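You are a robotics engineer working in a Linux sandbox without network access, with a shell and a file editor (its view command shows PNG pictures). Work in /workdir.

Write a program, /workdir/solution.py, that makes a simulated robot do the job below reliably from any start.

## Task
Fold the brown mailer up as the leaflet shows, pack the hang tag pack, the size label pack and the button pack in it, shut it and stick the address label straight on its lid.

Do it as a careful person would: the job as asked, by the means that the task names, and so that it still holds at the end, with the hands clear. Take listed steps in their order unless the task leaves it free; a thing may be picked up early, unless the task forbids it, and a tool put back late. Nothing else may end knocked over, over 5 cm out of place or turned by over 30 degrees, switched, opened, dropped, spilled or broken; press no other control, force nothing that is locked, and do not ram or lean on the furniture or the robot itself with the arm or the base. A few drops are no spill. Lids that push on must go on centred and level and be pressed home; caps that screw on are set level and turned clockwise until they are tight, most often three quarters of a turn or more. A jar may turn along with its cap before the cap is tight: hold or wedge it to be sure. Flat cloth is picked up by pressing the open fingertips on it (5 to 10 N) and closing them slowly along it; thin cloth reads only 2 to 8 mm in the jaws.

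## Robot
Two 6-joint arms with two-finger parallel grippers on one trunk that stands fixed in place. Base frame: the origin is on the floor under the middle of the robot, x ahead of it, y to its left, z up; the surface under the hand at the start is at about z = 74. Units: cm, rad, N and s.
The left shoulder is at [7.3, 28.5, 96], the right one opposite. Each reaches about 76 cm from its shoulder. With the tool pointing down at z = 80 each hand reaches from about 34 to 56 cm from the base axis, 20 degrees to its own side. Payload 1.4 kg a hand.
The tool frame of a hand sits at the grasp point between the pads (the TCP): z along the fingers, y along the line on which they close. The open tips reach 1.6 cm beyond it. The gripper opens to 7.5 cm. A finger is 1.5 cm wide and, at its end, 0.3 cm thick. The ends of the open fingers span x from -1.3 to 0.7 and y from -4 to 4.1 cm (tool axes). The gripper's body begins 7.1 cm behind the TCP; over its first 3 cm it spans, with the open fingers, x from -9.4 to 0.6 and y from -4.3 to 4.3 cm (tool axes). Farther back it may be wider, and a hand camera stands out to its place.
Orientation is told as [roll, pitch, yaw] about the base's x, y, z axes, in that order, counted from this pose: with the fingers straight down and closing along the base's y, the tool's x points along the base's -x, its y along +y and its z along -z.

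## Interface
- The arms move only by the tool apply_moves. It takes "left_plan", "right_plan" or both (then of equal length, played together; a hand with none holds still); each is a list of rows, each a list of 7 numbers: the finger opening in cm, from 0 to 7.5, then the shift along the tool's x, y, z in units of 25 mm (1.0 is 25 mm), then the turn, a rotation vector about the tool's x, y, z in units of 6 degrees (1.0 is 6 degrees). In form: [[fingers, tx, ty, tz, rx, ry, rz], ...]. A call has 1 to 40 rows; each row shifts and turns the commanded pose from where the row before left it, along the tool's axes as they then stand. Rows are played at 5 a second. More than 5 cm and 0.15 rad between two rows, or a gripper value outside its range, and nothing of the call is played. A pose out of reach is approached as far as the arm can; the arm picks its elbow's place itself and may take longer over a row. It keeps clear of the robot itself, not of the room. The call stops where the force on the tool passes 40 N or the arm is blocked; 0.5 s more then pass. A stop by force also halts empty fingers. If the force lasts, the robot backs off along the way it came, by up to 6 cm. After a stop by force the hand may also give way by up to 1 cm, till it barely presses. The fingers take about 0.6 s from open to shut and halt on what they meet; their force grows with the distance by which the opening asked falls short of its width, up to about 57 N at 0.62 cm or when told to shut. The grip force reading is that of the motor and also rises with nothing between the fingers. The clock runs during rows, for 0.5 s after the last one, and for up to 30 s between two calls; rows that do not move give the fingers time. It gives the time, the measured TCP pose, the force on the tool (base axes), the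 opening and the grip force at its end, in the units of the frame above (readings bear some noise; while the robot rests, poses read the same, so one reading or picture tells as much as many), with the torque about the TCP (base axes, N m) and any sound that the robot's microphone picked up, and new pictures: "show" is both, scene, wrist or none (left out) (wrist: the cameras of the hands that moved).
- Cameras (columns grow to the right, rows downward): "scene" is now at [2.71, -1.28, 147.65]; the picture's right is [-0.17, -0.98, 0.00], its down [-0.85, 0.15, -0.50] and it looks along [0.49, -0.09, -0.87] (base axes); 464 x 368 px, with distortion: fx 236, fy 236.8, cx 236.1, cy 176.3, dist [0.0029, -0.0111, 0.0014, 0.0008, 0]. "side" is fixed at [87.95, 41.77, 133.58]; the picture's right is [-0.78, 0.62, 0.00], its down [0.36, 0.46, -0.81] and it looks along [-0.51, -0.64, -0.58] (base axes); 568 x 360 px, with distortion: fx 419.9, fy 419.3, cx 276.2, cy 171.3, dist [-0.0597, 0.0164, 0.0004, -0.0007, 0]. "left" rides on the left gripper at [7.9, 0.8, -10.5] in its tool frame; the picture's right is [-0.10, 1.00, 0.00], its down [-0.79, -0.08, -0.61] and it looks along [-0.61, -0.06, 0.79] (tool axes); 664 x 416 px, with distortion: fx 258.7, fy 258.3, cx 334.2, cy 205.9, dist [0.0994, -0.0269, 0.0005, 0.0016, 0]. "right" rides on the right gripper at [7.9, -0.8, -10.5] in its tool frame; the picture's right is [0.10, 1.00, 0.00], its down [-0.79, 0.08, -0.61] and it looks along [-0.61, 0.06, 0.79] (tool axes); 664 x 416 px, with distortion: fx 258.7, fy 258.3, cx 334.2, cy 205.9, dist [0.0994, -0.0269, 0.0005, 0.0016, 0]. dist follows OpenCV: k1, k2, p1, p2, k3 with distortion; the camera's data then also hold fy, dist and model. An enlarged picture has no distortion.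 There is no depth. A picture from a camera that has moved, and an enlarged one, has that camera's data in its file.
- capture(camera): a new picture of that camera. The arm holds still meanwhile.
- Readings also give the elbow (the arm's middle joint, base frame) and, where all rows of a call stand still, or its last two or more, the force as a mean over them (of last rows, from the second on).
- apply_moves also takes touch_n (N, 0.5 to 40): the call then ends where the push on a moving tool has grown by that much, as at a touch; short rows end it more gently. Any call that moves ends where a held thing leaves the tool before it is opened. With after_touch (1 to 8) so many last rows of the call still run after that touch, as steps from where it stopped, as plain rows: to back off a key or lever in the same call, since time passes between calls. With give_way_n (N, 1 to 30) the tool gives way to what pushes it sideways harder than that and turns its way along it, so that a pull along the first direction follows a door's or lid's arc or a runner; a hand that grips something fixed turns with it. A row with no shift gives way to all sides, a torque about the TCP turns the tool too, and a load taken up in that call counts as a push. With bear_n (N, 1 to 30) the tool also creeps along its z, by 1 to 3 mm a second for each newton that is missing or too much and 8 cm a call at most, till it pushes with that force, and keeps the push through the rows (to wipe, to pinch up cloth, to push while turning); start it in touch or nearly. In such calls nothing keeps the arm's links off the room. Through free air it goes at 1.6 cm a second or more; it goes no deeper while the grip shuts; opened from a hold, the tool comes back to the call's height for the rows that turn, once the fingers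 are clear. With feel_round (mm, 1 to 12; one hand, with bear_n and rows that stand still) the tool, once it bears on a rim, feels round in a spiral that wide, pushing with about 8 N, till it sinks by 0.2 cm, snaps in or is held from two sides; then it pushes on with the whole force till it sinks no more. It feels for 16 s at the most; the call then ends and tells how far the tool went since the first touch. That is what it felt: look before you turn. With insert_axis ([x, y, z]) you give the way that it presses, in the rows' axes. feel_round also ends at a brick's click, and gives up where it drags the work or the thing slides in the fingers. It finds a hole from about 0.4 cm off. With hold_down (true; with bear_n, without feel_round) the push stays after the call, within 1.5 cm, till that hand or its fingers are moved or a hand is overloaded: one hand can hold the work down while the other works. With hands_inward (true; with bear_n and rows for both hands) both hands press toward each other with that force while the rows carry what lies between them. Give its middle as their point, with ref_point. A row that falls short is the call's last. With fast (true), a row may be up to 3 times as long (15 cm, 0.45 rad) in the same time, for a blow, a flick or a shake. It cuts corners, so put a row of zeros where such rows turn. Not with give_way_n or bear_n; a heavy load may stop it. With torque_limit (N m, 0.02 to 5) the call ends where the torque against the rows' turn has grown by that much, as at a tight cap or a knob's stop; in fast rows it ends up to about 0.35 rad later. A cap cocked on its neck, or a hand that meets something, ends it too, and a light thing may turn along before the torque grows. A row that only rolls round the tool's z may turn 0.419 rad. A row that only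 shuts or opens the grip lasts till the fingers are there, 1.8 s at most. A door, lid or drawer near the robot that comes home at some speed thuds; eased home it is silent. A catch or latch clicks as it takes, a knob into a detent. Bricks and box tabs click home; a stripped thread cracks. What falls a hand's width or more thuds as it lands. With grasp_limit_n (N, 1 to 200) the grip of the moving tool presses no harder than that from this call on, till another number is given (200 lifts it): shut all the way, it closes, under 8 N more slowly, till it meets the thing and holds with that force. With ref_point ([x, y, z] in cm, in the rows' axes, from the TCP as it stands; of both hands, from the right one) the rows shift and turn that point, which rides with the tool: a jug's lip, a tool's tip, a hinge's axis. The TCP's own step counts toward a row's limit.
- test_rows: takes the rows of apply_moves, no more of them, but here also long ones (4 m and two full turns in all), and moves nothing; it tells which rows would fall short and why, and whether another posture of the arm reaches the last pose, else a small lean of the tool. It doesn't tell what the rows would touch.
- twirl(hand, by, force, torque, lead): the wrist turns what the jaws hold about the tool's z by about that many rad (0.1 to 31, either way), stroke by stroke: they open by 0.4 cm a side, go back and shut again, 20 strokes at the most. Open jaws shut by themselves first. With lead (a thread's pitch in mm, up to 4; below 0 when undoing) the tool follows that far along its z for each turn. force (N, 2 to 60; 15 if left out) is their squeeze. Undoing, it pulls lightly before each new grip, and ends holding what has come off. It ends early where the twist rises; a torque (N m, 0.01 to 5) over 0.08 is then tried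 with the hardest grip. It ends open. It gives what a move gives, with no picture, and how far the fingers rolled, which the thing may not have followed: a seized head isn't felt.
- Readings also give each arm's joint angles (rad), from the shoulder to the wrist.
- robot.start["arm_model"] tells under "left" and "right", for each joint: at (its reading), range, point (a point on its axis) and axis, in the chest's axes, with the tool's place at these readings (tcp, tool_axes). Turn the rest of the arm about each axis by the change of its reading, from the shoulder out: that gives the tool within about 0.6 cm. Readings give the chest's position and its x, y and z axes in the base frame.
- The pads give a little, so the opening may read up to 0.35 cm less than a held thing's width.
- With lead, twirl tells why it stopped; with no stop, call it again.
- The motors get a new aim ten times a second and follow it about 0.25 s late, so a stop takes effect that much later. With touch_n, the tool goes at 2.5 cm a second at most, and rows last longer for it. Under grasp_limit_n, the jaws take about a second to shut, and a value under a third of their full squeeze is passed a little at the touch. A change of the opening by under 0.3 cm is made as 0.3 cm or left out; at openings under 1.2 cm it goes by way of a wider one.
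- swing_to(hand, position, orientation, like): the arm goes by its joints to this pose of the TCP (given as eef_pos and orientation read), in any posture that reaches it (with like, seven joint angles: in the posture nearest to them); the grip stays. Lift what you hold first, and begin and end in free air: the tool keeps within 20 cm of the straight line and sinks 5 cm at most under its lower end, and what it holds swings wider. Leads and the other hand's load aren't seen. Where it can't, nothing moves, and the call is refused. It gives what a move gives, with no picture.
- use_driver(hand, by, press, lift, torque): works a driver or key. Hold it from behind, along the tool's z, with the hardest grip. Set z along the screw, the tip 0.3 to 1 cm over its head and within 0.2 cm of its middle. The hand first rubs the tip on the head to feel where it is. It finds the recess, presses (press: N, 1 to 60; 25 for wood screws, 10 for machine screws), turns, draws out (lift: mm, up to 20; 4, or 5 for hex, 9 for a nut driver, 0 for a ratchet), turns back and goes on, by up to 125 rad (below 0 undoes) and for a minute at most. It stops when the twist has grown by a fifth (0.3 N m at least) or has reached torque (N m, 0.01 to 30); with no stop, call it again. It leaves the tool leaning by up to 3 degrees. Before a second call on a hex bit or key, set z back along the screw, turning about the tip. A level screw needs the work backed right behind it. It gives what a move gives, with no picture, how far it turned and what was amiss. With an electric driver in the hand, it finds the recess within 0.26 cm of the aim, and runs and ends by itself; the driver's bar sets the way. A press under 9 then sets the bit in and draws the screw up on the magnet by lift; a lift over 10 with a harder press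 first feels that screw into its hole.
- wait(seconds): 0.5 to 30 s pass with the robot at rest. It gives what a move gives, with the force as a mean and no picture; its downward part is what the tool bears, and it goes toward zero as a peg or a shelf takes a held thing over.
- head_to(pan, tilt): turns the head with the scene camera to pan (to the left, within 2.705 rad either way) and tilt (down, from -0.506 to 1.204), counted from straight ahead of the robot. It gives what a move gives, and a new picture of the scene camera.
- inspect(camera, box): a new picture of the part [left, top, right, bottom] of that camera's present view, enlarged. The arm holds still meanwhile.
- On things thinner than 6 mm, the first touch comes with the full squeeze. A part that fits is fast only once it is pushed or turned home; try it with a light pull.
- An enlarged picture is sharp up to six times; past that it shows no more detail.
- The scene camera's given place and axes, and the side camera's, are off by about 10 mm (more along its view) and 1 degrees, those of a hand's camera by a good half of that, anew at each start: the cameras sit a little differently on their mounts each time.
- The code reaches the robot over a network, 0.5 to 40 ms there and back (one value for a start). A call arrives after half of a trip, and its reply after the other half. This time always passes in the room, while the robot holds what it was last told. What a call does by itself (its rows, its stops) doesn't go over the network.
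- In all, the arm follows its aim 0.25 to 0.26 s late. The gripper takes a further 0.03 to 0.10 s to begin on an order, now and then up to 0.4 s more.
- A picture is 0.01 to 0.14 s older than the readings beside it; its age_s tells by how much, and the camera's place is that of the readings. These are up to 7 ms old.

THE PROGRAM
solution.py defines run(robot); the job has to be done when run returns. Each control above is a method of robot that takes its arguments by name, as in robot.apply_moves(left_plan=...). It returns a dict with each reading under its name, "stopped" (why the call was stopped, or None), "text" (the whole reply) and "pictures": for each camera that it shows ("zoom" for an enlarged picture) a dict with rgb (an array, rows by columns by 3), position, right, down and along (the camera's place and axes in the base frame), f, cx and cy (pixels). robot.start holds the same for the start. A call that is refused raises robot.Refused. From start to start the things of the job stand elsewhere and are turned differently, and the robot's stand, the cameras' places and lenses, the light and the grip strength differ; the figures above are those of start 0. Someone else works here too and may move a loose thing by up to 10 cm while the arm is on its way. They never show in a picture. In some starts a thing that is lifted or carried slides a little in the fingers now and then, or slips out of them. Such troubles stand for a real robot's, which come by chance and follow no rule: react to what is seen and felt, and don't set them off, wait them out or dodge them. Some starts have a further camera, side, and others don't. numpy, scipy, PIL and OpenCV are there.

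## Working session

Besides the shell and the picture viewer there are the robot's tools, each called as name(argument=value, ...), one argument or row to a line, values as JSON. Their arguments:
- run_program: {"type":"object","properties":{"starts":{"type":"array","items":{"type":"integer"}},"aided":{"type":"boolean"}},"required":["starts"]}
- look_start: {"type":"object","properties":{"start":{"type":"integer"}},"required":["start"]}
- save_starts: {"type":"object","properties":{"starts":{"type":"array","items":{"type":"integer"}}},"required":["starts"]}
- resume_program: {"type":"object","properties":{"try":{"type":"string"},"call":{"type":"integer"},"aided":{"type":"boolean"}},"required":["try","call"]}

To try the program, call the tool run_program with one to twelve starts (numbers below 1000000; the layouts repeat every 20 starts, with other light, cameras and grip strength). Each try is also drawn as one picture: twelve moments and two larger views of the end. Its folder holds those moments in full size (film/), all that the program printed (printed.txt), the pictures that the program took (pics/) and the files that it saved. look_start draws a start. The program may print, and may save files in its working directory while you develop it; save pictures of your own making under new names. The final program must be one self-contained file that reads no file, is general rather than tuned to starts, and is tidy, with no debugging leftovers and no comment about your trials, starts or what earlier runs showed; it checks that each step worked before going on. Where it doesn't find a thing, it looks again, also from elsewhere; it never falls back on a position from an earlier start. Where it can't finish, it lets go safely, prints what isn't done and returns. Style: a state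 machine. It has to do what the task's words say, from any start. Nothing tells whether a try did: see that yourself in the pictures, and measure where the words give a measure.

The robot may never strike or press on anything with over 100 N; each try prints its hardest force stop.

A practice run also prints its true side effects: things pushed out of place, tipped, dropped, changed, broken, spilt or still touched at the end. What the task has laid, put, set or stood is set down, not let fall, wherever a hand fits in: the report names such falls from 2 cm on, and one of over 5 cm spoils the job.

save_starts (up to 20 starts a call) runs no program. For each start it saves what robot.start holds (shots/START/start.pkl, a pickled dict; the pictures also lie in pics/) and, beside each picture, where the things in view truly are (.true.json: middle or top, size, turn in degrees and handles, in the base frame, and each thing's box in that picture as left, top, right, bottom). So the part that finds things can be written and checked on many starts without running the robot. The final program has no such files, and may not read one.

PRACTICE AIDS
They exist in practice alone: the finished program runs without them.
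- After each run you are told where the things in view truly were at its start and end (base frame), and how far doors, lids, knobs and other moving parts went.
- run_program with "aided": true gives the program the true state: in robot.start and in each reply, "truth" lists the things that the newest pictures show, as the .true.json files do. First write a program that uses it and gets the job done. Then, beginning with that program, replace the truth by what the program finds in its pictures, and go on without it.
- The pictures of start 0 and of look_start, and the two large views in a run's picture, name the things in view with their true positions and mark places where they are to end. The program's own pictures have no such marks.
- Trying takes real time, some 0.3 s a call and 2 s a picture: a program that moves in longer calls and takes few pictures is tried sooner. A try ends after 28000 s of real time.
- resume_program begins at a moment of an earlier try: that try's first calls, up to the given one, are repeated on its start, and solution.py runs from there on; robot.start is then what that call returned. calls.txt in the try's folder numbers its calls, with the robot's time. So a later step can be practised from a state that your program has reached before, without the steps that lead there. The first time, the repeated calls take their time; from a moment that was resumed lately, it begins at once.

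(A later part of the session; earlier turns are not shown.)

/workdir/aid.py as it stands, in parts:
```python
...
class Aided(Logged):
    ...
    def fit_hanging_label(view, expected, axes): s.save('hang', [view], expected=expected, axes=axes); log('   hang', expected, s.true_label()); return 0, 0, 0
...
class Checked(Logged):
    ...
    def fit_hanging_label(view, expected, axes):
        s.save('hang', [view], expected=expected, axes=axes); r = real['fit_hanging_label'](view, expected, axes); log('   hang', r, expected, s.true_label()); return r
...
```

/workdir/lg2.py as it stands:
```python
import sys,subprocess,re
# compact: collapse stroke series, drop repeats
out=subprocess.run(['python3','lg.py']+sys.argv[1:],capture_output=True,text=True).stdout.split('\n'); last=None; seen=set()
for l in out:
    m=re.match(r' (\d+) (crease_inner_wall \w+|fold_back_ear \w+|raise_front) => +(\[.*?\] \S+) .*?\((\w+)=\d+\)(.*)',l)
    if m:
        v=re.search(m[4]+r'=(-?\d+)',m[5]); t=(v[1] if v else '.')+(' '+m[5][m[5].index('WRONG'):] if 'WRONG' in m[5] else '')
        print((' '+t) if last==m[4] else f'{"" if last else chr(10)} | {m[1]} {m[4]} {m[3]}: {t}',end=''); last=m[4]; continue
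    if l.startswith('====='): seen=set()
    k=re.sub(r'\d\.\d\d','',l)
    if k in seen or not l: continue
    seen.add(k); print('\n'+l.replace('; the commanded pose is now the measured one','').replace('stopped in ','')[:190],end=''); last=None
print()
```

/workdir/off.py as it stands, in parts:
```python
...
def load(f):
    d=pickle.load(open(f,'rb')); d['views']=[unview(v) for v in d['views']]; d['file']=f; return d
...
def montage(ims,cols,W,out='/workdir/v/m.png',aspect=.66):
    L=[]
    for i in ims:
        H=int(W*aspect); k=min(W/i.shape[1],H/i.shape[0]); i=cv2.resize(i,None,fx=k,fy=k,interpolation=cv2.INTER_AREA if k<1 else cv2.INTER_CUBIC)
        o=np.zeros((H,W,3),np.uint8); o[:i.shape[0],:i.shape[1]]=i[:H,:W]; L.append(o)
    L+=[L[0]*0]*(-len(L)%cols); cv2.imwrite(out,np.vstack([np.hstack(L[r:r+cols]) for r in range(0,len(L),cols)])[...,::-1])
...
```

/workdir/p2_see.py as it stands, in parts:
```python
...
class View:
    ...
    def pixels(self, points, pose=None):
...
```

run_program(
  starts=[109,117,100,114],
  aided=true,
)

```text
start 109: the program ran to its end; ended at 320 s after 270 calls; force stops 0; side effects: none; picture: runs/113_start109/film.png
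truly, at the start (base frame, cm): brown mailer middle [39.2, 0.7, 74.1], turned -84.0 degrees; hang tag pack middle [48.7, -31.8, 74.8], turned 155.0 degrees; brown mailer inside top [39.6, 0.7, 74.3], turned -84.0 degrees; size label pack middle [55.3, -17.5, 74.8], turned -117.0 degrees; button pack middle [30.2, -20.9, 74.8], turned -93.0 degrees; address label middle [50.1, 25.4, 81.5], turned -56.0 degrees; brown mailer left front ear middle [29.4, 10.7, 74.1], turned to -0.0 degrees (shut 90.0, open 0.0); brown mailer left outer wall middle [37.9, 12.6, 74.1], turned to -0.0 degrees (shut 90.0, open 0.0); brown mailer right inner wall middle [41.2, -18.1, 74.1], turned to 0.0 degrees (shut 90.0, open 0.0); brown mailer right wall top middle [40.8, -14.7, 74.1], turned to 0.0 degrees (shut 90.0, open 0.0); brown mailer right front ear middle [31.7, -11.2, 74.1], turned to -0.0 degrees (shut 90.0, open 0.0); brown mailer left wall top middle [37.5, 16.1, 74.1], turned to 0.0 degrees (shut 90.0, open 0.0); brown mailer right outer wall middle [40.4, -11.2, 74.1], turned to -0.0 degrees (shut 90.0, open 0.0); brown mailer front wall middle [30.4, -0.2, 74.1], turned to 0.0 degrees (shut 90.0, open 0.0); brown mailer left inner wall middle [37.1, 19.5, 74.1], turned to 0.0 degrees (shut 90.0, open 0.0); brown mailer left back ear middle [46.6, 12.5, 74.1], turned to 0.0 degrees (shut 90.0, open 0.0)
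truly, at the end (base frame, cm): brown mailer middle [36.5, -1.8, 74.2], turned -86.0 degrees; hang tag pack middle [48.7, -31.8, 74.8], turned 155.0 degrees; brown mailer inside top [36.9, -1.8, 74.3], turned -86.0 degrees; size label pack middle [28.9, -33.4, 74.8], turned -2.0 degrees; button pack middle [51.3, -23.8, 74.8], turned 1.0 degrees; address label middle [50.1, 25.4, 81.5], turned -56.0 degrees; brown mailer right inner wall middle [37.8, -20.7, 74.3], turned to 0.3 degrees (shut 90.0, open 0.0); brown mailer left inner wall middle [35.3, 17.0, 74.2], turned to -0.4 degrees (shut 90.0, open 0.0); brown mailer right wall top middle [37.5, -17.3, 74.2], turned to 1.3 degrees (shut 90.0, open 0.0); brown mailer left wall top middle [35.5, 13.6, 74.2], turned to 0.5 degrees (shut 90.0, open 0.0); brown mailer right outer wall middle [37.3, -13.8, 74.2], turned to -0.0 degrees (shut 90.0, open 0.0); brown mailer left outer wall middle [35.8, 10.1, 74.2], turned to -0.0 degrees (shut 90.0, open 0.0); brown mailer right front ear middle [28.6, -13.4, 74.2], turned to 0.0 degrees (shut 90.0, open 0.0); brown mailer left front ear middle [27.2, 8.6, 74.2], turned to 0.0 degrees (shut 90.0, open 0.0); brown mailer right back ear middle [45.9, -12.2, 74.2], turned to 0.0 degrees (shut 90.0, open 0.0); brown mailer left back ear middle [44.5, 9.7, 74.2], turned to 0.0 degrees (shut 90.0, open 0.0)
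truly, parts that move: brown mailer left front ear turns from 90 (shut) to 0 (open) degrees: -0 at the start, -0 to -0 on the way, 0 at the end; brown mailer left outer wall turns from 90 (shut) to 0 (open) degrees: -0 at the start, -0.2 to -0 on the way, -0 at the end; brown mailer right inner wall turns from 90 (shut) to 0 (open) degrees: 0 at the start, -0.1 to 14.7 on the way, 0.3 at the end; brown mailer right wall top turns from 90 (shut) to 0 (open) degrees: 0 at the start, -0.7 to 8.1 on the way, 1.3 at the end; brown mailer right front ear turns from 90 (shut) to 0 (open) degrees: -0 at the start, -0 to -0 on the way, 0 at the end; brown mailer left wall top turns from 90 (shut) to 0 (open) degrees: 0 at the start, -0.3 to 5 on the way, 0.5 at the end; brown mailer right outer wall turns from 90 (shut) to 0 (open) degrees: -0 at the start, -0.2 to -0 on the way, -0 at the end; brown mailer front wall turns from 90 (shut) to 0 (open) degrees: 0 at the start, 0 to 0.1 on the way, 0.1 at the end

start 117: the program ran to its end; ended at 330 s after 286 calls; force stops 0; side effects: none; picture: runs/113_start117/film.png
truly, at the start (base frame, cm): brown mailer middle [25.3, 1.1, 74.1], turned -89.0 degrees; hang tag pack middle [59.2, -18.5, 74.8], turned -172.0 degrees; brown mailer inside top [25.7, 1.1, 74.3], turned -89.0 degrees; size label pack middle [46.0, -37.0, 74.8], turned 10.0 degrees; button pack middle [42.9, -21.6, 74.8], turned 34.0 degrees; address label middle [49.9, 25.8, 81.5], turned -75.0 degrees; brown mailer left outer wall middle [25.1, 13.1, 74.1], turned to -0.0 degrees (shut 90.0, open 0.0); brown mailer left back ear middle [33.8, 12.3, 74.1], turned to 0.0 degrees (shut 90.0, open 0.0); brown mailer back wall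 middle [34.2, 1.3, 74.1], turned to -0.0 degrees (shut 90.0, open 0.0); brown mailer left wall top middle [25.0, 16.6, 74.1], turned to 0.0 degrees (shut 90.0, open 0.0); brown mailer left front ear middle [16.4, 11.9, 74.1], turned to -0.0 degrees (shut 90.0, open 0.0); brown mailer front wall middle [16.6, 0.9, 74.1], turned to -0.0 degrees (shut 90.0, open 0.0); brown mailer left inner wall middle [24.9, 20.0, 74.1], turned to 0.0 degrees (shut 90.0, open 0.0); brown mailer right inner wall middle [25.8, -17.8, 74.1], turned to 0.0 degrees (shut 90.0, open 0.0); brown mailer right wall top middle [25.7, -14.4, 74.1], turned to 0.0 degrees (shut 90.0, open 0.0); brown mailer right back ear middle [34.3, -9.7, 74.1], turned to 0.0 degrees (shut 90.0, open 0.0)
truly, at the end (base frame, cm): brown mailer middle [34.8, -5.1, 74.2], turned -90.0 degrees; hang tag pack middle [53.2, -23.8, 74.8], turned -180.0 degrees; brown mailer inside top [35.2, -5.1, 74.3], turned -90.0 degrees; size label pack middle [46.0, -37.0, 74.8], turned 10.0 degrees; button pack middle [28.2, -35.0, 74.8], turned 0.0 degrees; address label middle [49.9, 25.8, 81.5], turned -75.0 degrees; brown mailer right inner wall middle [34.7, -24.0, 74.2], turned to -0.5 degrees (shut 90.0, open 0.0); brown mailer left inner wall middle [34.9, 13.8, 74.2], turned to -0.4 degrees (shut 90.0, open 0.0); brown mailer right wall top middle [34.7, -20.6, 74.2], turned to 0.5 degrees (shut 90.0, open 0.0); brown mailer left wall top middle [34.9, 10.4, 74.2], turned to 0.6 degrees (shut 90.0, open 0.0); brown mailer right outer wall middle [34.7, -17.1, 74.2], turned to -0.1 degrees (shut 90.0, open 0.0); brown mailer left outer wall middle [34.8, 6.9, 74.2], turned to 0.0 degrees (shut 90.0, open 0.0); brown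 mailer right front ear middle [26.0, -16.1, 74.2], turned to 0.0 degrees (shut 90.0, open 0.0); brown mailer right back ear middle [43.4, -16.1, 74.2], turned to 0.0 degrees (shut 90.0, open 0.0); brown mailer left front ear middle [26.2, 5.9, 74.2], turned to 0.1 degrees (shut 90.0, open 0.0); brown mailer left back ear middle [43.5, 5.8, 74.2], turned to 0.1 degrees (shut 90.0, open 0.0)
truly, parts that move: brown mailer left outer wall turns from 90 (shut) to 0 (open) degrees: -0 at the start, -0.2 to -0 on the way, 0 at the end; brown mailer left back ear turns from 90 (shut) to 0 (open) degrees: 0 at the start, 0 to 0.1 on the way, 0.1 at the end; brown mailer back wall turns from 90 (shut) to 0 (open) degrees: -0 at the start, -0 to -0 on the way, -0 at the end; brown mailer left wall top turns from 90 (shut) to 0 (open) degrees: 0 at the start, -0.4 to 8.8 on the way, 0.6 at the end; brown mailer left front ear turns from 90 (shut) to 0 (open) degrees: -0 at the start, -0 to 0.1 on the way, 0.1 at the end; brown mailer front wall turns from 90 (shut) to 0 (open) degrees: -0 at the start, -0 to 0.1 on the way, 0 at the end; brown mailer left inner wall turns from 90 (shut) to 0 (open) degrees: 0 at the start, -0.5 to 13.6 on the way, -0.4 at the end; brown mailer right inner wall turns from 90 (shut) to 0 (open) degrees: 0 at the start, -0.5 to 13.7 on the way, -0.5 at the end

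start 100: the program ran to its end; ended at 273 s after 235 calls; force stops 0; side effects: none; picture: runs/113_start100/film.png
truly, at the start (base frame, cm): brown mailer middle [36.6, -10.0, 74.1], turned -100.0 degrees; hang tag pack middle [48.3, -44.8, 74.8], turned -17.0 degrees; brown mailer inside top [37.0, -10.1, 74.3], turned -100.0 degrees; size label pack middle [51.9, -33.3, 74.8], turned 96.0 degrees; button pack middle [41.6, -34.4, 74.8], turned -129.0 degrees; address label middle [55.2, 16.0, 81.5], turned -66.0 degrees; brown mailer left front ear middle [30.0, 2.4, 74.1], turned to -0.0 degrees (shut 90.0, open 0.0); brown mailer front wall middle [28.0, -8.4, 74.1], turned to 0.0 degrees (shut 90.0, open 0.0); brown mailer left outer wall middle [38.8, 1.8, 74.1], turned to -0.0 degrees (shut 90.0, open 0.0); brown mailer left wall top middle [39.4, 5.2, 74.1], turned to 0.0 degrees (shut 90.0, open 0.0); brown mailer left inner wall middle [40.0, 8.6, 74.1], turned to 0.0 degrees (shut 90.0, open 0.0); brown mailer right wall top middle [33.8, -25.2, 74.1], turned to 0.0 degrees (shut 90.0, open 0.0); brown mailer right inner wall middle [33.2, -28.6, 74.1], turned to 0.0 degrees (shut 90.0, open 0.0); brown mailer right outer wall middle [34.4, -21.8, 74.1], turned to -0.0 degrees (shut 90.0, open 0.0); brown mailer right front ear middle [26.1, -19.3, 74.1], turned to -0.0 degrees (shut 90.0, open 0.0); brown mailer left back ear middle [47.1, -0.7, 74.1], turned to 0.0 degrees (shut 90.0, open 0.0)
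truly, at the end (base frame, cm): brown mailer middle [36.8, -5.3, 74.2], turned -93.0 degrees; hang tag pack middle [48.3, -44.8, 74.8], turned -17.0 degrees; brown mailer inside top [37.2, -5.4, 74.3], turned -93.0 degrees; size label pack middle [51.9, -33.3, 74.8], turned 96.0 degrees; button pack middle [41.6, -34.4, 74.8], turned -129.0 degrees; address label middle [55.2, 16.0, 81.5], turned -66.0 degrees; brown mailer left inner wall middle [37.8, 13.6, 74.2], turned to -0.3 degrees (shut 90.0, open 0.0); brown mailer right inner wall middle [35.8, -24.2, 74.2], turned to -0.5 degrees (shut 90.0, open 0.0); brown mailer left wall top middle [37.6, 10.1, 74.2], turned to 1.1 degrees (shut 90.0, open 0.0); brown mailer right wall top middle [36.0, -20.8, 74.2], turned to 0.6 degrees (shut 90.0, open 0.0); brown mailer left outer wall middle [37.4, 6.7, 74.2], turned to 0.0 degrees (shut 90.0, open 0.0); brown mailer right outer wall middle [36.2, -17.3, 74.2], turned to -0.1 degrees (shut 90.0, open 0.0); brown mailer right front ear middle [27.6, -15.9, 74.2], turned to 0.0 degrees (shut 90.0, open 0.0); brown mailer left front ear middle [28.7, 6.1, 74.2], turned to 0.0 degrees (shut 90.0, open 0.0); brown mailer left back ear middle [46.0, 5.2, 74.2], turned to 0.0 degrees (shut 90.0, open 0.0); brown mailer right back ear middle [44.9, -16.8, 74.2], turned to 0.0 degrees (shut 90.0, open 0.0)
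truly, parts that move: brown mailer left front ear turns from 90 (shut) to 0 (open) degrees: -0 at the start, -0 to -0 on the way, 0 at the end; brown mailer front wall turns from 90 (shut) to 0 (open) degrees: 0 at the start, 0 to 0.1 on the way, 0.1 at the end; brown mailer left outer wall turns from 90 (shut) to 0 (open) degrees: -0 at the start, -0.2 to -0 on the way, 0 at the end; brown mailer left wall top turns from 90 (shut) to 0 (open) degrees: 0 at the start, 0 to 8.4 on the way, 1.1 at the end; brown mailer left inner wall turns from 90 (shut) to 0 (open) degrees: 0 at the start, -0.4 to 11.6 on the way, -0.3 at the end; brown mailer right wall top turns from 90 (shut) to 0 (open) degrees: 0 at the start, -0.4 to 8.7 on the way, 0.6 at the end; brown mailer right inner wall turns from 90 (shut) to 0 (open) degrees: 0 at the start, -0.5 to 13.4 on the way, -0.5 at the end; brown mailer right outer wall turns from 90 (shut) to 0 (open) degrees: -0 at the start, -0.2 to -0 on the way, -0.1 at the end

start 114: the program ran to its end; ended at 290 s after 248 calls; force stops 0; side effects: none; picture: runs/113_start114/film.png
truly, at the start (base frame, cm): brown mailer middle [41.5, -3.3, 74.1], turned -79.0 degrees; hang tag pack middle [57.6, -28.7, 74.8], turned -165.0 degrees; brown mailer inside top [41.9, -3.2, 74.3], turned -79.0 degrees; size label pack middle [74.4, -24.7, 74.8], turned 171.0 degrees; button pack middle [37.8, -33.5, 74.8], turned 111.0 degrees; address label middle [54.2, 25.5, 81.5], turned -53.0 degrees; brown mailer left front ear middle [30.9, 5.8, 74.1], turned to -0.0 degrees (shut 90.0, open 0.0); brown mailer left outer wall middle [39.2, 8.4, 74.1], turned to -0.0 degrees (shut 90.0, open 0.0); brown mailer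 left wall top middle [38.5, 11.9, 74.1], turned to 0.0 degrees (shut 90.0, open 0.0); brown mailer left inner wall middle [37.8, 15.2, 74.1], turned to 0.0 degrees (shut 90.0, open 0.0); brown mailer right inner wall middle [45.3, -21.9, 74.1], turned to 0.0 degrees (shut 90.0, open 0.0); brown mailer front wall middle [33.0, -5.0, 74.1], turned to 0.0 degrees (shut 90.0, open 0.0); brown mailer right front ear middle [35.2, -15.8, 74.1], turned to -0.0 degrees (shut 90.0, open 0.0); brown mailer right wall top middle [44.6, -18.5, 74.1], turned to 0.0 degrees (shut 90.0, open 0.0); brown mailer left back ear middle [47.9, 9.2, 74.1], turned to 0.0 degrees (shut 90.0, open 0.0); brown mailer right outer wall middle [43.9, -15.1, 74.1], turned to -0.0 degrees (shut 90.0, open 0.0)
truly, at the end (base frame, cm): brown mailer middle [36.5, -4.0, 74.2], turned -89.0 degrees; hang tag pack middle [57.6, -28.7, 74.8], turned -165.0 degrees; brown mailer inside top [36.9, -3.9, 74.3], turned -89.0 degrees; size label pack middle [74.4, -24.7, 74.8], turned 171.0 degrees; button pack middle [37.8, -33.5, 74.8], turned 111.0 degrees; address label middle [54.2, 25.5, 81.5], turned -53.0 degrees; brown mailer right inner wall middle [36.8, -22.9, 74.2], turned to -0.3 degrees (shut 90.0, open 0.0); brown mailer left inner wall middle [36.1, 15.0, 74.2], turned to -0.3 degrees (shut 90.0, open 0.0); brown mailer right wall top middle [36.7, -19.4, 74.2], turned to 1.3 degrees (shut 90.0, open 0.0); brown mailer left wall top middle [36.2, 11.5, 74.2], turned to 1.1 degrees (shut 90.0, open 0.0); brown mailer right outer wall middle [36.7, -16.0, 74.2], turned to -0.0 degrees (shut 90.0, open 0.0); brown mailer left outer wall middle [36.3, 8.0, 74.2], turned to -0.0 degrees (shut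 90.0, open 0.0); brown mailer right front ear middle [28.0, -15.1, 74.2], turned to 0.0 degrees (shut 90.0, open 0.0); brown mailer left front ear middle [27.6, 6.9, 74.2], turned to 0.0 degrees (shut 90.0, open 0.0); brown mailer right back ear middle [45.3, -14.8, 74.2], turned to 0.0 degrees (shut 90.0, open 0.0); brown mailer left back ear middle [44.9, 7.2, 74.2], turned to 0.0 degrees (shut 90.0, open 0.0)
truly, parts that move: brown mailer left front ear turns from 90 (shut) to 0 (open) degrees: -0 at the start, -0 to -0 on the way, 0 at the end; brown mailer left outer wall turns from 90 (shut) to 0 (open) degrees: -0 at the start, -0.2 to -0 on the way, -0 at the end; brown mailer left wall top turns from 90 (shut) to 0 (open) degrees: 0 at the start, -0.4 to 8.4 on the way, 1.1 at the end; brown mailer left inner wall turns from 90 (shut) to 0 (open) degrees: 0 at the start, -0.5 to 13.1 on the way, -0.3 at the end; brown mailer right inner wall turns from 90 (shut) to 0 (open) degrees: 0 at the start, -0.4 to 13.5 on the way, -0.3 at the end; brown mailer front wall turns from 90 (shut) to 0 (open) degrees: 0 at the start, 0 to 0.1 on the way, 0.1 at the end; brown mailer right front ear turns from 90 (shut) to 0 (open) degrees: -0 at the start, -0 to -0 on the way, 0 at the end; brown mailer right wall top turns from 90 (shut) to 0 (open) degrees: 0 at the start, -0.4 to 8.3 on the way, 1.3 at the end
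```

```bash
cd /workdir; for d in runs/113_*; do echo == $d; grep -E 'inner|PRINT|STOP|Error' $d/log.txt | grep -v Gave | cut -c1-330; done
```

```text
== runs/113_start100
   left inner probe g7.49 L-5.8 A-0.87 B6.58 -7.0:L-5.8 -5.5:L-4.2 -4.0:L-2.5 -2.5:L-1.8 -1.0:L-1.4 0.5:L-0.3 2.0:L1.1 z 0.38
   left inner slow g7.49 L-4.1 A-0.92 B6.55 | -5.0: g6.44 L-2.4 A-0.14 B6.29 | -4.0: g6.23 L-2.3 A0.06 B6.29 | -3.0: g6.23 L-2.0 A0.05 B6.27 | -2.0: g6.23 L-1.1 A0.04 B6.27 | -1.0: g6.19 L-0.1 A0.05 B6.24 | 0.0: g6.19 L1.1 A0.06 B6.25 | 1.0: g6.19 L2.1 A0.03 B6.22 | g6.19 L12.7 A0.05 B6.09 => 11.6
   left inner now g7.49 L-2.0 A-0.93 B6.55 | g7.09 L-1.6 A-0.77 B6.31 | g7.06 L12.4 A-0.82 B6.07 => 8.5
   left inner long g7.31 L-3.9 A-0.77 B6.52 | g6.34 L0.8 A-0.08 B6.26 | g6.30 L12.8 A-0.09 B6.06 => 10.4
   left inner hard g7.49 L-2.2 A-0.73 B6.75 | g6.88 L-0.1 A-0.42 B6.46 | g6.55 L12.8 A-0.21 B6.17 => 8.7
   left inner low g7.49 L-2.6 A-0.87 B6.61 | g6.91 L-2.0 A-0.57 B6.34 | g6.88 L12.5 A-0.57 B6.14 => 8.6
   right inner probe g7.49 L-5.6 A-0.68 B6.77 -7.0:L-5.6 -5.5:L-4.2 -4.0:L-3.3 -2.5:L-2.0 -1.0:L-1.4 0.5:L-0.3 2.0:L1.2 z 0.22
   right inner slow g7.49 L-3.6 A-0.77 B6.71 | -5.0: g6.12 L-2.7 A0.26 B6.38 | -4.0: g5.94 L-2.3 A0.43 B6.37 | -3.0: g5.94 L-1.5 A0.44 B6.37 | -2.0: g5.94 L-0.6 A0.40 B6.34 | -1.0: g5.94 L0.4 A0.40 B6.34 | 0.0: g5.94 L1.5 A0.40 B6.34 | 1.0: g5.94 L2.3 A0.38 B6.32 | g5.90 L12.6 A0.37 B6.12 => 13.4
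   right inner now g7.45 L-1.9 A-0.73 B6.72 | g7.02 L-1.5 A-0.60 B6.42 | g6.98 L12.6 A-0.67 B6.14 => 8.5
   right inner long g7.24 L-3.5 A-0.63 B6.60 | g6.19 L1.1 A0.09 B6.28 | g5.87 L13.3 A0.32 B6.03 => 12.4
   right inner hard g7.45 L-2.4 A-0.57 B6.87 | g6.59 L0.9 A-0.10 B6.49 | g6.55 L12.5 A-0.20 B6.20 => 8.8
   right inner low g7.49 L-2.4 A-0.65 B6.83 | g6.44 L-1.5 A0.09 B6.52 | g6.37 L12.7 A0.05 B6.27 => 11.0
== runs/113_start109
   left inner probe g7.48 L-5.9 A-0.83 B6.61 -7.0:L-5.9 -5.5:L-4.1 -4.0:L-2.8 -2.5:L-2.0 -1.0:L-1.6 0.5:L-0.1 2.0:L1.4 z 0.19
   left inner slow g7.48 L-3.9 A-0.85 B6.61 | -5.0: g6.05 L-2.8 A0.16 B6.21 | -4.0: g5.91 L-2.5 A0.27 B6.17 | -3.0: g5.91 L-1.9 A0.28 B6.18 | -2.0: g5.91 L-1.0 A0.25 B6.16 | -1.0: g5.91 L-0.0 A0.26 B6.17 | 0.0: g5.91 L1.1 A0.25 B6.16 | 1.0: g5.91 L1.7 A0.25 B6.16 | g5.88 L12.6 A0.24 B5.98 => 13.1
   left inner now g7.48 L-2.3 A-0.89 B6.59 | g7.06 L-1.4 A-0.82 B6.23 | g5.91 L12.5 A-0.58 B5.19 => 0.3
   left inner long g7.45 L-4.2 A-0.81 B6.62 | g6.08 L1.2 A0.09 B6.16 | g6.08 L12.9 A0.07 B6.00 => 12.1
   left inner hard g7.39 L-2.9 A-0.73 B6.65 | g6.41 L0.5 A-0.14 B6.26 | g6.38 L12.2 A-0.23 B6.01 => 11.1
   left inner low g7.42 L-2.9 A-0.77 B6.64 | g6.33 L-1.6 A-0.08 B6.25 | g6.30 L12.9 A-0.13 B6.01 => 11.7
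   right inner probe g7.48 L-5.8 A-0.89 B6.55 -7.0:L-5.8 -5.5:L-4.0 -4.0:L-2.7 -2.5:L-2.0 -1.0:L-1.5 0.5:L-0.2 2.0:L1.4 z 0.38
   right inner slow g7.48 L-3.7 A-0.87 B6.59 | -5.0: g6.41 L-2.7 A-0.10 B6.30 | -4.0: g6.38 L-2.4 A-0.08 B6.30 | -3.0: g6.16 L-2.1 A0.10 B6.26 | -2.0: g5.91 L-0.8 A0.28 B6.19 | -1.0: g5.91 L0.1 A0.31 B6.22 | 0.0: g5.91 L1.1 A0.30 B6.21 | 1.0: g5.91 L2.2 A0.29 B6.20 | g5.49 L13.1 A0.62 B5.97 => 14.7
   right inner now g7.50 L-2.2 A-0.82 B6.68 | g6.92 L-1.3 A-0.61 B6.31 | g6.86 L12.3 A-0.66 B6.04 => 9.0
   right inner long g7.48 L-3.8 A-0.88 B6.58 | g6.41 L0.8 A-0.21 B6.20 | g6.38 L12.6 A-0.21 B6.01 => 10.6
   right inner hard g7.45 L-2.4 A-0.72 B6.73 | g6.89 L0.4 A-0.42 B6.47 | g6.83 L12.5 A-0.48 B6.19 => 9.4
   right inner low g7.45 L-2.5 A-0.78 B6.66 | g6.78 L-2.1 A-0.38 B6.40 | g6.75 L12.2 A-0.40 B6.20 => 9.6
== runs/113_start114
   left inner probe g7.49 L-5.9 A-0.82 B6.63 -7.0:L-5.9 -5.5:L-4.3 -4.0:L-2.8 -2.5:L-2.0 -1.0:L-1.4 0.5:L-0.1 2.0:L1.5 z 0.34
   left inner slow g7.49 L-3.7 A-0.91 B6.57 | -5.0: g6.47 L-2.4 A-0.10 B6.36 | -4.0: g6.23 L-2.1 A0.13 B6.36 | -3.0: g6.05 L-1.5 A0.32 B6.36 | -2.0: g6.05 L-0.7 A0.29 B6.34 | -1.0: g6.05 L0.2 A0.30 B6.35 | 0.0: g6.02 L1.4 A0.29 B6.31 | 1.0: g6.02 L2.2 A0.29 B6.31 | g6.02 L12.8 A0.29 B6.16 => 13.1
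   left inner now g7.49 L-2.2 A-0.88 B6.61 | g7.28 L-1.5 A-0.82 B6.46 | g6.96 L13.0 A-0.60 B6.18 => 8.8
   left inner long g7.49 L-3.9 A-0.92 B6.55 | g6.44 L1.2 A-0.16 B6.28 | g6.40 L12.5 A-0.15 B6.10 => 10.5
   left inner hard g7.46 L-2.9 A-0.67 B6.78 | g6.72 L0.4 A-0.19 B6.52 | g6.37 L13.3 A-0.01 B6.18 => 11.7
   left inner low g7.49 L-2.3 A-0.74 B6.74 | g7.10 L-1.9 A-0.57 B6.52 | g7.03 L12.5 A-0.58 B6.28 => 8.5
   right inner probe g7.49 L-5.5 A-0.78 B6.68 -7.0:L-5.5 -5.5:L-4.5 -4.0:L-3.0 -2.5:L-2.0 -1.0:L-1.4 0.5:L-0.2 2.0:L1.4 z 0.34
   right inner slow g7.49 L-3.8 A-0.80 B6.67 | -5.0: g5.98 L-2.7 A0.37 B6.34 | -4.0: g5.92 L-2.3 A0.43 B6.34 | -3.0: g5.92 L-1.6 A0.41 B6.32 | -2.0: g5.92 L-0.8 A0.41 B6.33 | -1.0: g5.92 L0.2 A0.40 B6.32 | 0.0: g5.92 L1.3 A0.38 B6.30 | 1.0: g5.92 L2.1 A0.37 B6.29 | g5.92 L12.7 A0.36 B6.14 => 13.5
   right inner now g7.49 L-2.2 A-0.84 B6.64 | g7.07 L-1.7 A-0.71 B6.36 | g6.75 L12.7 A-0.55 B6.03 => 8.6
   right inner long g7.49 L-3.7 A-0.86 B6.62 | g6.40 L0.9 A-0.15 B6.25 | g6.40 L12.3 A-0.20 B6.05 => 9.7
   right inner hard g7.42 L-2.6 A-0.76 B6.65 | g6.68 L0.4 A-0.34 B6.34 | g6.61 L12.5 A-0.41 B6.05 => 8.5
   right inner low g7.49 L-2.3 A-0.79 B6.70 | g6.83 L-2.0 A-0.40 B6.42 | g6.75 L12.6 A-0.40 B6.19 => 8.9
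== runs/113_start117
   left inner probe g7.43 L-5.8 A-0.86 B6.54 -7.0:L-5.8 -5.5:L-4.5 -4.0:L-3.0 -2.5:L-2.0 -1.0:L-1.4 0.5:L0.0 2.0:L1.3 z 0.24
   left inner slow g7.43 L-4.3 A-0.84 B6.57 | -5.0: g6.30 L-2.9 A-0.04 B6.25 | -4.0: g5.84 L-2.6 A0.35 B6.18 | -3.0: g5.84 L-1.8 A0.35 B6.18 | -2.0: g5.84 L-1.3 A0.33 B6.17 | -1.0: g5.84 L0.2 A0.34 B6.18 | 0.0: g5.84 L1.2 A0.34 B6.18 | 1.0: g5.84 L1.8 A0.32 B6.16 | g5.82 L12.8 A0.33 B6.00 => 13.6
   left inner now g7.50 L-2.5 A-0.91 B6.58 | g7.03 L-1.8 A-0.80 B6.23 | g6.97 L12.8 A-0.83 B5.97 => 8.8
   left inner long g7.48 L-4.0 A-0.91 B6.55 | g5.84 L1.5 A0.16 B6.00 | g5.82 L12.7 A0.16 B5.84 => 13.2
   left inner hard g7.48 L-2.8 A-0.76 B6.71 | g6.59 L0.5 A-0.25 B6.34 | g6.55 L12.4 A-0.31 B6.09 => 8.9
   left inner low g7.43 L-3.0 A-0.80 B6.61 | g6.66 L-2.3 A-0.37 B6.28 | g6.36 L12.7 A-0.23 B5.97 => 11.3
   right inner probe g7.46 L-6.3 A-0.86 B6.55 -7.0:L-6.1 -5.5:L-4.6 -4.0:L-3.3 -2.5:L-2.3 -1.0:L-1.5 0.5:L-0.1 2.0:L1.5 z 0.31
   right inner slow g7.46 L-3.7 A-0.70 B6.75 | -5.0: g6.32 L-2.9 A0.05 B6.36 | -4.0: g6.09 L-2.6 A0.20 B6.29 | -3.0: g6.09 L-2.1 A0.19 B6.28 | -2.0: g6.09 L-1.3 A0.19 B6.28 | -1.0: g6.09 L-0.3 A0.20 B6.29 | 0.0: g6.09 L1.0 A0.18 B6.27 | 1.0: g5.84 L2.1 A0.37 B6.20 | g5.80 L12.5 A0.39 B6.05 => 13.7
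   right inner now g7.48 L-2.4 A-0.82 B6.65 | g6.80 L-1.6 A-0.55 B6.25 | g6.76 L12.6 A-0.59 B6.01 => 8.5
   right inner long g7.48 L-4.0 A-0.85 B6.61 | g6.22 L1.4 A-0.00 B6.21 | g6.19 L12.6 A0.01 B6.05 => 11.2
   right inner hard g7.46 L-2.9 A-0.74 B6.71 | g6.64 L0.4 A-0.30 B6.34 | g6.59 L12.4 A-0.38 B6.06 => 8.7
   right inner low g7.48 L-2.9 A-0.77 B6.71 | g6.78 L-2.1 A-0.42 B6.36 | g6.49 L12.8 A-0.22 B6.11 => 9.3
```

```bash
cd /workdir
python3 lg2.py 104_start113 | tail -n 22;  python3 lg2.py 104_start117 | tail -n 32; sed -n 812,830p runs/104_start113/calls.txt | tr '\n' ';'; ls runs/104_start113/film runs/104_start113/pics | tr '\n' ' ' | tail -c 900
```

```text
 STOP 617 row 2 (left hand): the held thing left the tool
 SOUND 622 heard: click, click
 =>  [40.4 -5.1] -2 (back=89 lo=90 lt=85 li=95) back=89 lfe=90 lbe=90 lo=90 lt=87 li=98 rt=83
 646 pack hang tag pack 180.50073988095696 0 0 646 take_pack hang tag pack 180.50073988095696 0 =>  [40.3 -5.1] -2 
 675 pack size label pack 180.0327571742637 0 1 675 take_pack size label pack 180.0327571742637 0
 STOP 682 row 1 (right hand): the held thing left the tool
PRINT While packing the packs: the size label pack is not in the fingers
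 684 recover =>  [40.3 -5.2] -2 (base=0 lid=1 tuck=-2 lw=1) 
 707 pack size label pack 179.94207626197294 0 1 707 take_pack size label pack 179.94207626197294 0 =>  [40.3 -5.2] -2 
 734 pack button pack 180.89947190798404 0 2 734 take_pack button pack 180.89947190798404 0 =>  [40.3 -5.2] -2 
 755 crease_wings =>  [41.2 -5.3] -2 (lid=2 lw=62 rw=62) lid=4 lw=61 rw=61
 775 flatten_wings =>  [42.1 -4.5] -1 (lid=4 lw=90 rw=90) back=90 lw=91 rw=90
 793 crease_tuck =>  [42.2 -4.5] -1 (lid=0 tuck=33) lid=-2 tuck=36
 811 shut_lid
 STOP 821 row 7 (right hand): the held thing left the tool
 =>  [42.1 -4.9] -1 (lid=91 tuck=88) back=93 lid=47 tuck=46 0.96 WRONG tuck=54/46
 832 shut_lid =>  [42.2 -5. ] -1 (lid=91 tuck=88) lid=50 tuck=46 0.96 WRONG rw=82/90
 852 shut_lid =>  [42.2 -5.1] -1 (lid=91 tuck=88) lid=51 tuck=46 0.96 WRONG rw=80/90
 872 shut_lid =>  [42.2 -5.1] -1 (lid=91 tuck=88) lid=52 tuck=45 0.96 WRONG rw=80/90
PRINT Gave up shutting the lid. Not done: shutting the lid; sticking the label on; pressing the label down
label in box frame [ 7.7 28.9 7.5] 30.0 0
END LID 892 1308.6
 760 pack hang tag pack 135.3692161514507 0 0 760 take_pack hang tag pack 135.3692161514507 0 =>  [41. -5.] 0 
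 789 pack size label pack 190.30012483656364 0 1 789 take_pack size label pack 190.30012483656364 0 =>  [41.1 -5. ] 0 
 816 pack button pack 180.2560281975355 0 2 816 take_pack button pack 180.2560281975355 0
PRINT While packing the packs: the button pack is not where it was
 819 recover =>  [41. -5.] 0 (base=0 lid=3 tuck=-2 lw=2) lid=3
 838 pack button pack 180.09298315751425 0 2 838 take_pack button pack 180.09298315751425 0 =>  [41.1 -5.1] 0 
 859 crease_wings =>  [42. -5.3] 2 (lid=3 lw=62 rw=62) lid=6 lw=60 rw=61
 879 flatten_wings =>  [42.6 -4.6] 1 (lid=6 lw=90 rw=90) lid=5 lw=94 rw=94
 897 crease_tuck =>  [42.7 -4.6] 1 (lid=5 tuck=33) lid=2 tuck=39
 915 shut_lid
 STOP 925 row 5 (right hand): the held thing left the tool
 =>  [42.8 -5.1] 2 (lid=91 tuck=88) back=93 lid=87 tuck=86 li=94
 942 take_label 948 stick_label
 hang None [43.94 -7.2 85.83] (([44.36, -7.52, 85.4 ]), (1.3735938166400103))
PRINT While sticking the label on: the label is not in view
 964 recover =>  [42.7 -5. ] 2 (base=0 lid=87 tuck=86 lw=94) lid=87 tuck=86 lw=94 0.95 WRONG rw=102/94
Traceback (most recent call last):
 File "solution.py", line 2339, in checked_run
 try: s.run()
 ~~~~~^^
 File "solution.py", line 1947, in run
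 self.state = getattr(self, "do_" + self.state.name.lower())()
 ~~~~~~~~~~~~~~~~~~~~~~~~~~~~~~~~~~~~~~~~~~~~~~^^
 File "solution.py", line 2239, in w
 s.ck(); return _f(s)
 ~~~~^^
 File "solution.py", line 2212, in ck
 open('ck.txt', 'a').write(f"{s.robot.n} {s.state.name} " + base64.b64encode(zlib.compress(pickle.dumps(d))).decode() + '\n')
 ~~~~~~~~~~~~^^^
_pickle.PicklingError: Can't pickle <class '<run_path>.Stop'>: import of module '<run_path>' failed
label in box frame [-12.18 6.43 0. ] 59.0 180
END LABEL 976 1416.4
812 1175.9 s apply_moves;813 1176.6 s swing_to;814 1179.6 s apply_moves;815 1181.7 s apply_moves;816 1182.4 s swing_to;817 1183.6 s apply_moves;818 1185.5 s apply_moves;819 1187.5 s apply_moves;820 1189.2 s apply_moves;821 1191.5 s apply_moves;822 1193.9 s apply_moves;823 1196.1 s apply_moves;824 1198.8 s apply_moves;825 1201.9 s apply_moves;826 1202.6 s swing_to;827 1204.8 s apply_moves;828 1205.5 s swing_to;829 1206.5 s head_to;830 1206.6 s inspect;png 784_scene.json 784_scene.png 785_zoom.json 785_zoom.png 786_left.json 786_left.png 787_right.json 787_right.png 804_scene.json 804_scene.png 805_zoom.json 805_zoom.png 806_left.json 806_left.png 807_right.json 807_right.png 822_scene.json 822_scene.png 823_zoom.json 823_zoom.png 824_left.json 824_left.png 825_right.json 825_right.png 840_scene.json 840_scene.png 841_zoom.json 841_zoom.png 842_left.json 842_left.png 843_right.json 843_right.png 861_scene.json 861_scene.png 862_zoom.json 862_zoom.png 863_left.json 863_left.png 864_right.json 864_right.png 881_scene.json 881_scene.png 882_zoom.json 882_zoom.png 883_left.json 883_left.png 884_right.json 884_right.png 901_scene.json 901_scene.png 902_zoom.json 902_zoom.png 903_left.json 903_left.png 904_right.json 904_right.png 921_scene.json 921_scene.png 922_zoom.json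 922_zoom.png 923_left.json 923_left.png 924_right.json 924_right.png 
```

```bash
cd /workdir && sed -n 255,398p p2_see.py
```

```text
    tint: np.ndarray


PACKS = {"hang tag pack": Pack(vec(9, 4.5, 1.7), vec(0.235, 0.335)),
         "size label pack": Pack(vec(8, 4.5, 1.7), vec(0.86, 0.14)),
         "button pack": Pack(vec(7, 4.2, 1.7), vec(-0.055, -0.305))}
LABEL, FEEDER, FEEDER_BEHIND = vec(8, 6, 0), vec(11.8, 12, 7.5), 4.4


def level_grid(xs, ys, z):
    return np.stack(np.meshgrid(xs, ys, [z], indexing="ij"), -1)[:, :, 0]


def top_view(view, spots):
    """Brightness over the table's and tint on a level grid; what is not in the picture is black."""
    pixels, shown = view.pixels(spots), view.shows(spots)
    light, tint = sample(view.light, pixels), sample(view.tint, pixels)
    plain = light[shown & (np.abs(tint) < 0.08).all(-1)]
    return np.where(shown, light - (np.percentile(plain, 70) if len(plain) else 5), -3), tint * shown[..., None]


def tint_match(tint, wanted):
    """1 where the tint is the wanted one, -1 where it is nearer to that of the table or the card."""
    def off(usual, low, high):
        return np.linalg.norm(tint - np.clip(tint @ usual / (usual @ usual), low, high)[..., None] * usual, axis=-1)

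    return np.clip((np.minimum(off(CARD_TINT, 0, 1.2), 0.2) - off(wanted, 0.75, 1.5)) / 0.08, -1, 1).astype(np.float32)


def without_print(image, pixels):
    return cv2.morphologyEx(image, cv2.MORPH_CLOSE, cv2.getStructuringElement(cv2.MORPH_ELLIPSE, (int(pixels) | 1,) * 2))


def search_pattern(evidence, grid, yaws, pattern, least):
    """The likeliest few places and turns at which the parts of a pattern, a function of place, fit a grid of half centimetres."""
    patch, scores, found = np.mgrid[-16:17, -16:17].transpose(1, 2, 0) / 2, [], []
    for yaw in yaws:
        weights = np.mean([part / np.abs(part).sum() for part in pattern(patch @ yawed(yaw)[:2, :2])], 0)
        scores.append(cv2.filter2D(evidence.astype(np.float32), -1, weights))
    scores = np.array(scores)
    while len(found) < 3 and scores.max() > least:
        turn, row, column = np.unravel_index(scores.argmax(), scores.shape)
        found.append((grid[row, column], float(yaws[turn])))
        scores[:, np.linalg.norm(grid - grid[row, column], axis=-1) < 5] = 0
    return found


def fit_outline(view, evidence, corners_of, start, spread):
    """Draws a convex thing's outline onto where the evidence for it ends; also gives the share of the outline that fits."""
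    x, prior, share = np.array(start, float), np.diag(1 / np.asarray(spread, float) ** 2), 0.0
    per_cm = view.focal[0] / np.linalg.norm(corners_of(x).mean(0) - view.p)
    for reach in (1.6, 1.6, 1.0, 0.7, 0.4, 0.3, 0.3):
        order = cv2.convexHull(view.pixels(corners_of(x)).astype(np.float32), returnPoints=False)[:, 0]
        along = np.linspace(0.08, 0.92, 12)[:, None, None]

        def outline(x):
            corners = corners_of(x)[order]
            return view.pixels(corners + along * (np.roll(corners, -1, 0) - corners)) / per_cm

        points, J = slopes(lambda x: outline(x).ravel(), x, [0.01] * len(x))
        points = points.reshape(len(along), -1, 2)
        sides = points[-1] - points[0]
        lengths = np.linalg.norm(sides, axis=1) + 1e-6
        out = np.broadcast_to(sides[:, ::-1] * (1, -1) / lengths[:, None], points.shape).reshape(-1, 2)
        offsets, points, lengths = np.linspace(-reach, reach, 25), points.reshape(-1, 2) * per_cm, np.tile(lengths, len(along))
        inside, outside = (sample(evidence, points[:, None] + (offsets * per_cm + pixel)[:, None] * out[:, None]) for pixel in (-1.5, 1.5))
        steps = (inside - outside) * ((points > 3) & (points < view.size - 4)).all(1)[:, None]
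        peaks = np.maximum(0, steps - 0.7 * steps.max(1)[:, None]) * np.exp(-(offsets / reach) ** 2)
        peaks *= abs(offsets - offsets[peaks.argmax(1), None]) < 0.3
        miss, strength = peaks @ offsets / (peaks.sum(1) + 1e-9), np.clip(steps.max(1) - 0.1, 0, 0.5)
        J, step = (J.reshape(-1, 2, len(x)) * out[..., None]).sum(1), 0 * x
        for _ in range(3):
            weight = lengths * strength / (1 + ((miss - J @ step) / (reach / 3)) ** 2) / 0.3 ** 2
            step = np.linalg.solve(J.T @ (J * weight[:, None]) + prior, J.T @ (weight * miss) + prior @ (start - x))
        x = x + step
        share = np.average((strength > 0.1) & (abs(miss) < 0.22), weights=lengths)
    return x, share


def search_pack(view, name):
    """Rough places and turns of what looks like a pack."""
    (size, tint), grid = PACKS[name], level_grid(np.arange(12, 88, 0.5), np.arange(-58, 26, 0.5), TABLE + 0.85)

    def pattern(places):
        beyond = (abs(places) - size[:2] / 2).max(-1)
        return 1.0 * (beyond < 0), -1.0 * ((beyond > 0.8) & (beyond < 2))

    return search_pattern(without_print(tint_match(top_view(view, grid)[1], tint), 3), grid, range(0, 180, 10), pattern, 0.35)


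def fit_pack(view, name, centre, yaw):
    """A pack's exact place and turn, if it is seen near these."""
    size, tint = PACKS[name]
    evidence = without_print(tint_match(view.tint, tint), 0.8 * view.focal[0] / np.linalg.norm(centre - view.p))
    x, share = fit_outline(view, evidence, lambda x: block(vec(*x[:2], centre[2]), x[2], size), (*centre[:2], yaw), (2, 2, 20))
    return (vec(*x[:2], centre[2]), x[2]) if share > 0.45 else None


def whiteness(view, point):
    """Evidence for the label near a point."""
    white = view.light - 1.5 * np.linalg.norm(view.tint, axis=-1)
    return without_print(white.astype(np.float32), 0.7 * view.focal[0] / np.linalg.norm(point - view.p))


def search_label(view):
    """Rough places and headings of what looks like the white label on its dark feeder."""
    grid = level_grid(np.arange(22, 85, 0.5), np.arange(-5, 50, 0.5), TABLE + FEEDER[2])

    def pattern(places):
        beyond = (abs(places) - LABEL[:2] / 2).max(-1)
        border = -1.0 * ((beyond > 0.4) & (beyond < 2) & (places[..., 0] > -1))
        return 1.0 * (beyond < -0.3), border * (places[..., 1] > 0), border * (places[..., 1] < 0), -1.0 * ((beyond > 0.4) & (beyond < 1.5))

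    light, tint = top_view(view, grid)
    evidence = np.clip((without_print(light.astype(np.float32), 3) + 0.3) / 0.25, -1, 1) * (light > -3) * (np.abs(tint) < 0.3).all(-1)
    return search_pattern(evidence, grid, range(-84, 85, 6), pattern, 0.5)


def fit_label(view, centre, heading):
    """The exact place and heading of the label, if it is seen lying level near these."""
    x, share = fit_outline(view, whiteness(view, centre), lambda x: block(x[:3], x[3], LABEL), (*centre, heading), (2, 2, 0.3, 20))
    return (x[:3], x[3]) if share > 0.6 else None


def fit_hanging_label(view, centre, axes):
    """How far the label in the fingers is shifted sideways and turned from a pose; None if it is not seen."""
    x, share = fit_outline(view, whiteness(view, centre), lambda x: centre + block(vec(*x[:2], 0), x[2], LABEL) @ axes.T, (0, 0, 0), (1, 1, 12))
    return x[1:] if share > 0.35 else None


def table_bounds(view):
    """The table's front edge, the wall at its right edge, and points where the leaflet stands: the table is greener than all three."""
    xs, ys = np.arange(10, 95, 0.5), np.arange(30, -70, -0.5)
    light, tint = top_view(view, level_grid(xs, ys, TABLE))
    tint = cv2.blur(tint.astype(np.float32), (3, 3))
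    plain = (light > -0.9) & (abs(tint[..., 0] - 0.05) < 0.17) & (abs(tint[..., 1]) < 0.14)
    table = plain * np.clip((0.009 + tint[..., 0] / 2 - tint[..., 1]) / 0.008, -1, 1)
    wall = ys[table[(xs > 32) & (xs < 75)].sum(0).cumsum().argmax()]
    table = plain * np.clip((0.02 + tint[..., 0] / 4 - tint[..., 1]) / 0.01, -1, 1)
    front = xs[(table - 0.2 * (light < -1.2))[:, ys > wall + 3].sum(1)[::-1].cumsum()[::-1].argmax()]
    table = cv2.erode(plain.astype(np.uint8), np.ones((5, 5))) * np.clip((0.017 - tint[..., 1]) / 0.01, -1, 1)
    backs = xs[(cv2.blur(table + 0.02, (7, 1)) * (xs > 50)[:, None]).cumsum(0).argmax(0)]
    backs = cv2.medianBlur(backs.astype(np.float32)[None], 5)[0]
    return front, wall, np.c_[backs + 1, ys, 0 * ys][(ys > wall + 5) & (ys < 15)]
```

```bash
cd /workdir && cat > t11.py <<'E'
from off import *
ims=[]
for f in sorted(glob.glob('runs/*/d*_hang.pkl')):
    d=load(f); v=d['views'][0]; im=v.rgb.copy(); e,a=d['expected'],d['axes']
    C=e+np.array([(4,3,0),(4,-3,0),(-4,-3,0),(-4,3,0)])@a.T
    cv2.polylines(im,[np.round(v.pixels(C)).astype(np.int32)],True,(255,0,0),1); ims.append(im)
    print(f, fit_hanging_label(v,e,a), e, {k:d['truth']['address label'][k] for k in ('centre','yaw','tilt')})
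montage(ims,len(ims),500,aspect=.8)
E
python3 t11.py
```

```text
runs/097_start9/d1414_hang.pkl [-0.11 -0.2 ] [42.9  -7.   85.38] {'centre': [41.7, -8.3, 85.2], 'yaw': -87.0, 'tilt': 35}
runs/104_start117/d0952_hang.pkl None [43.94 -7.2  85.83] {'centre': [43.3, -8.3, 85.4], 'yaw': -89.0, 'tilt': 43}
```

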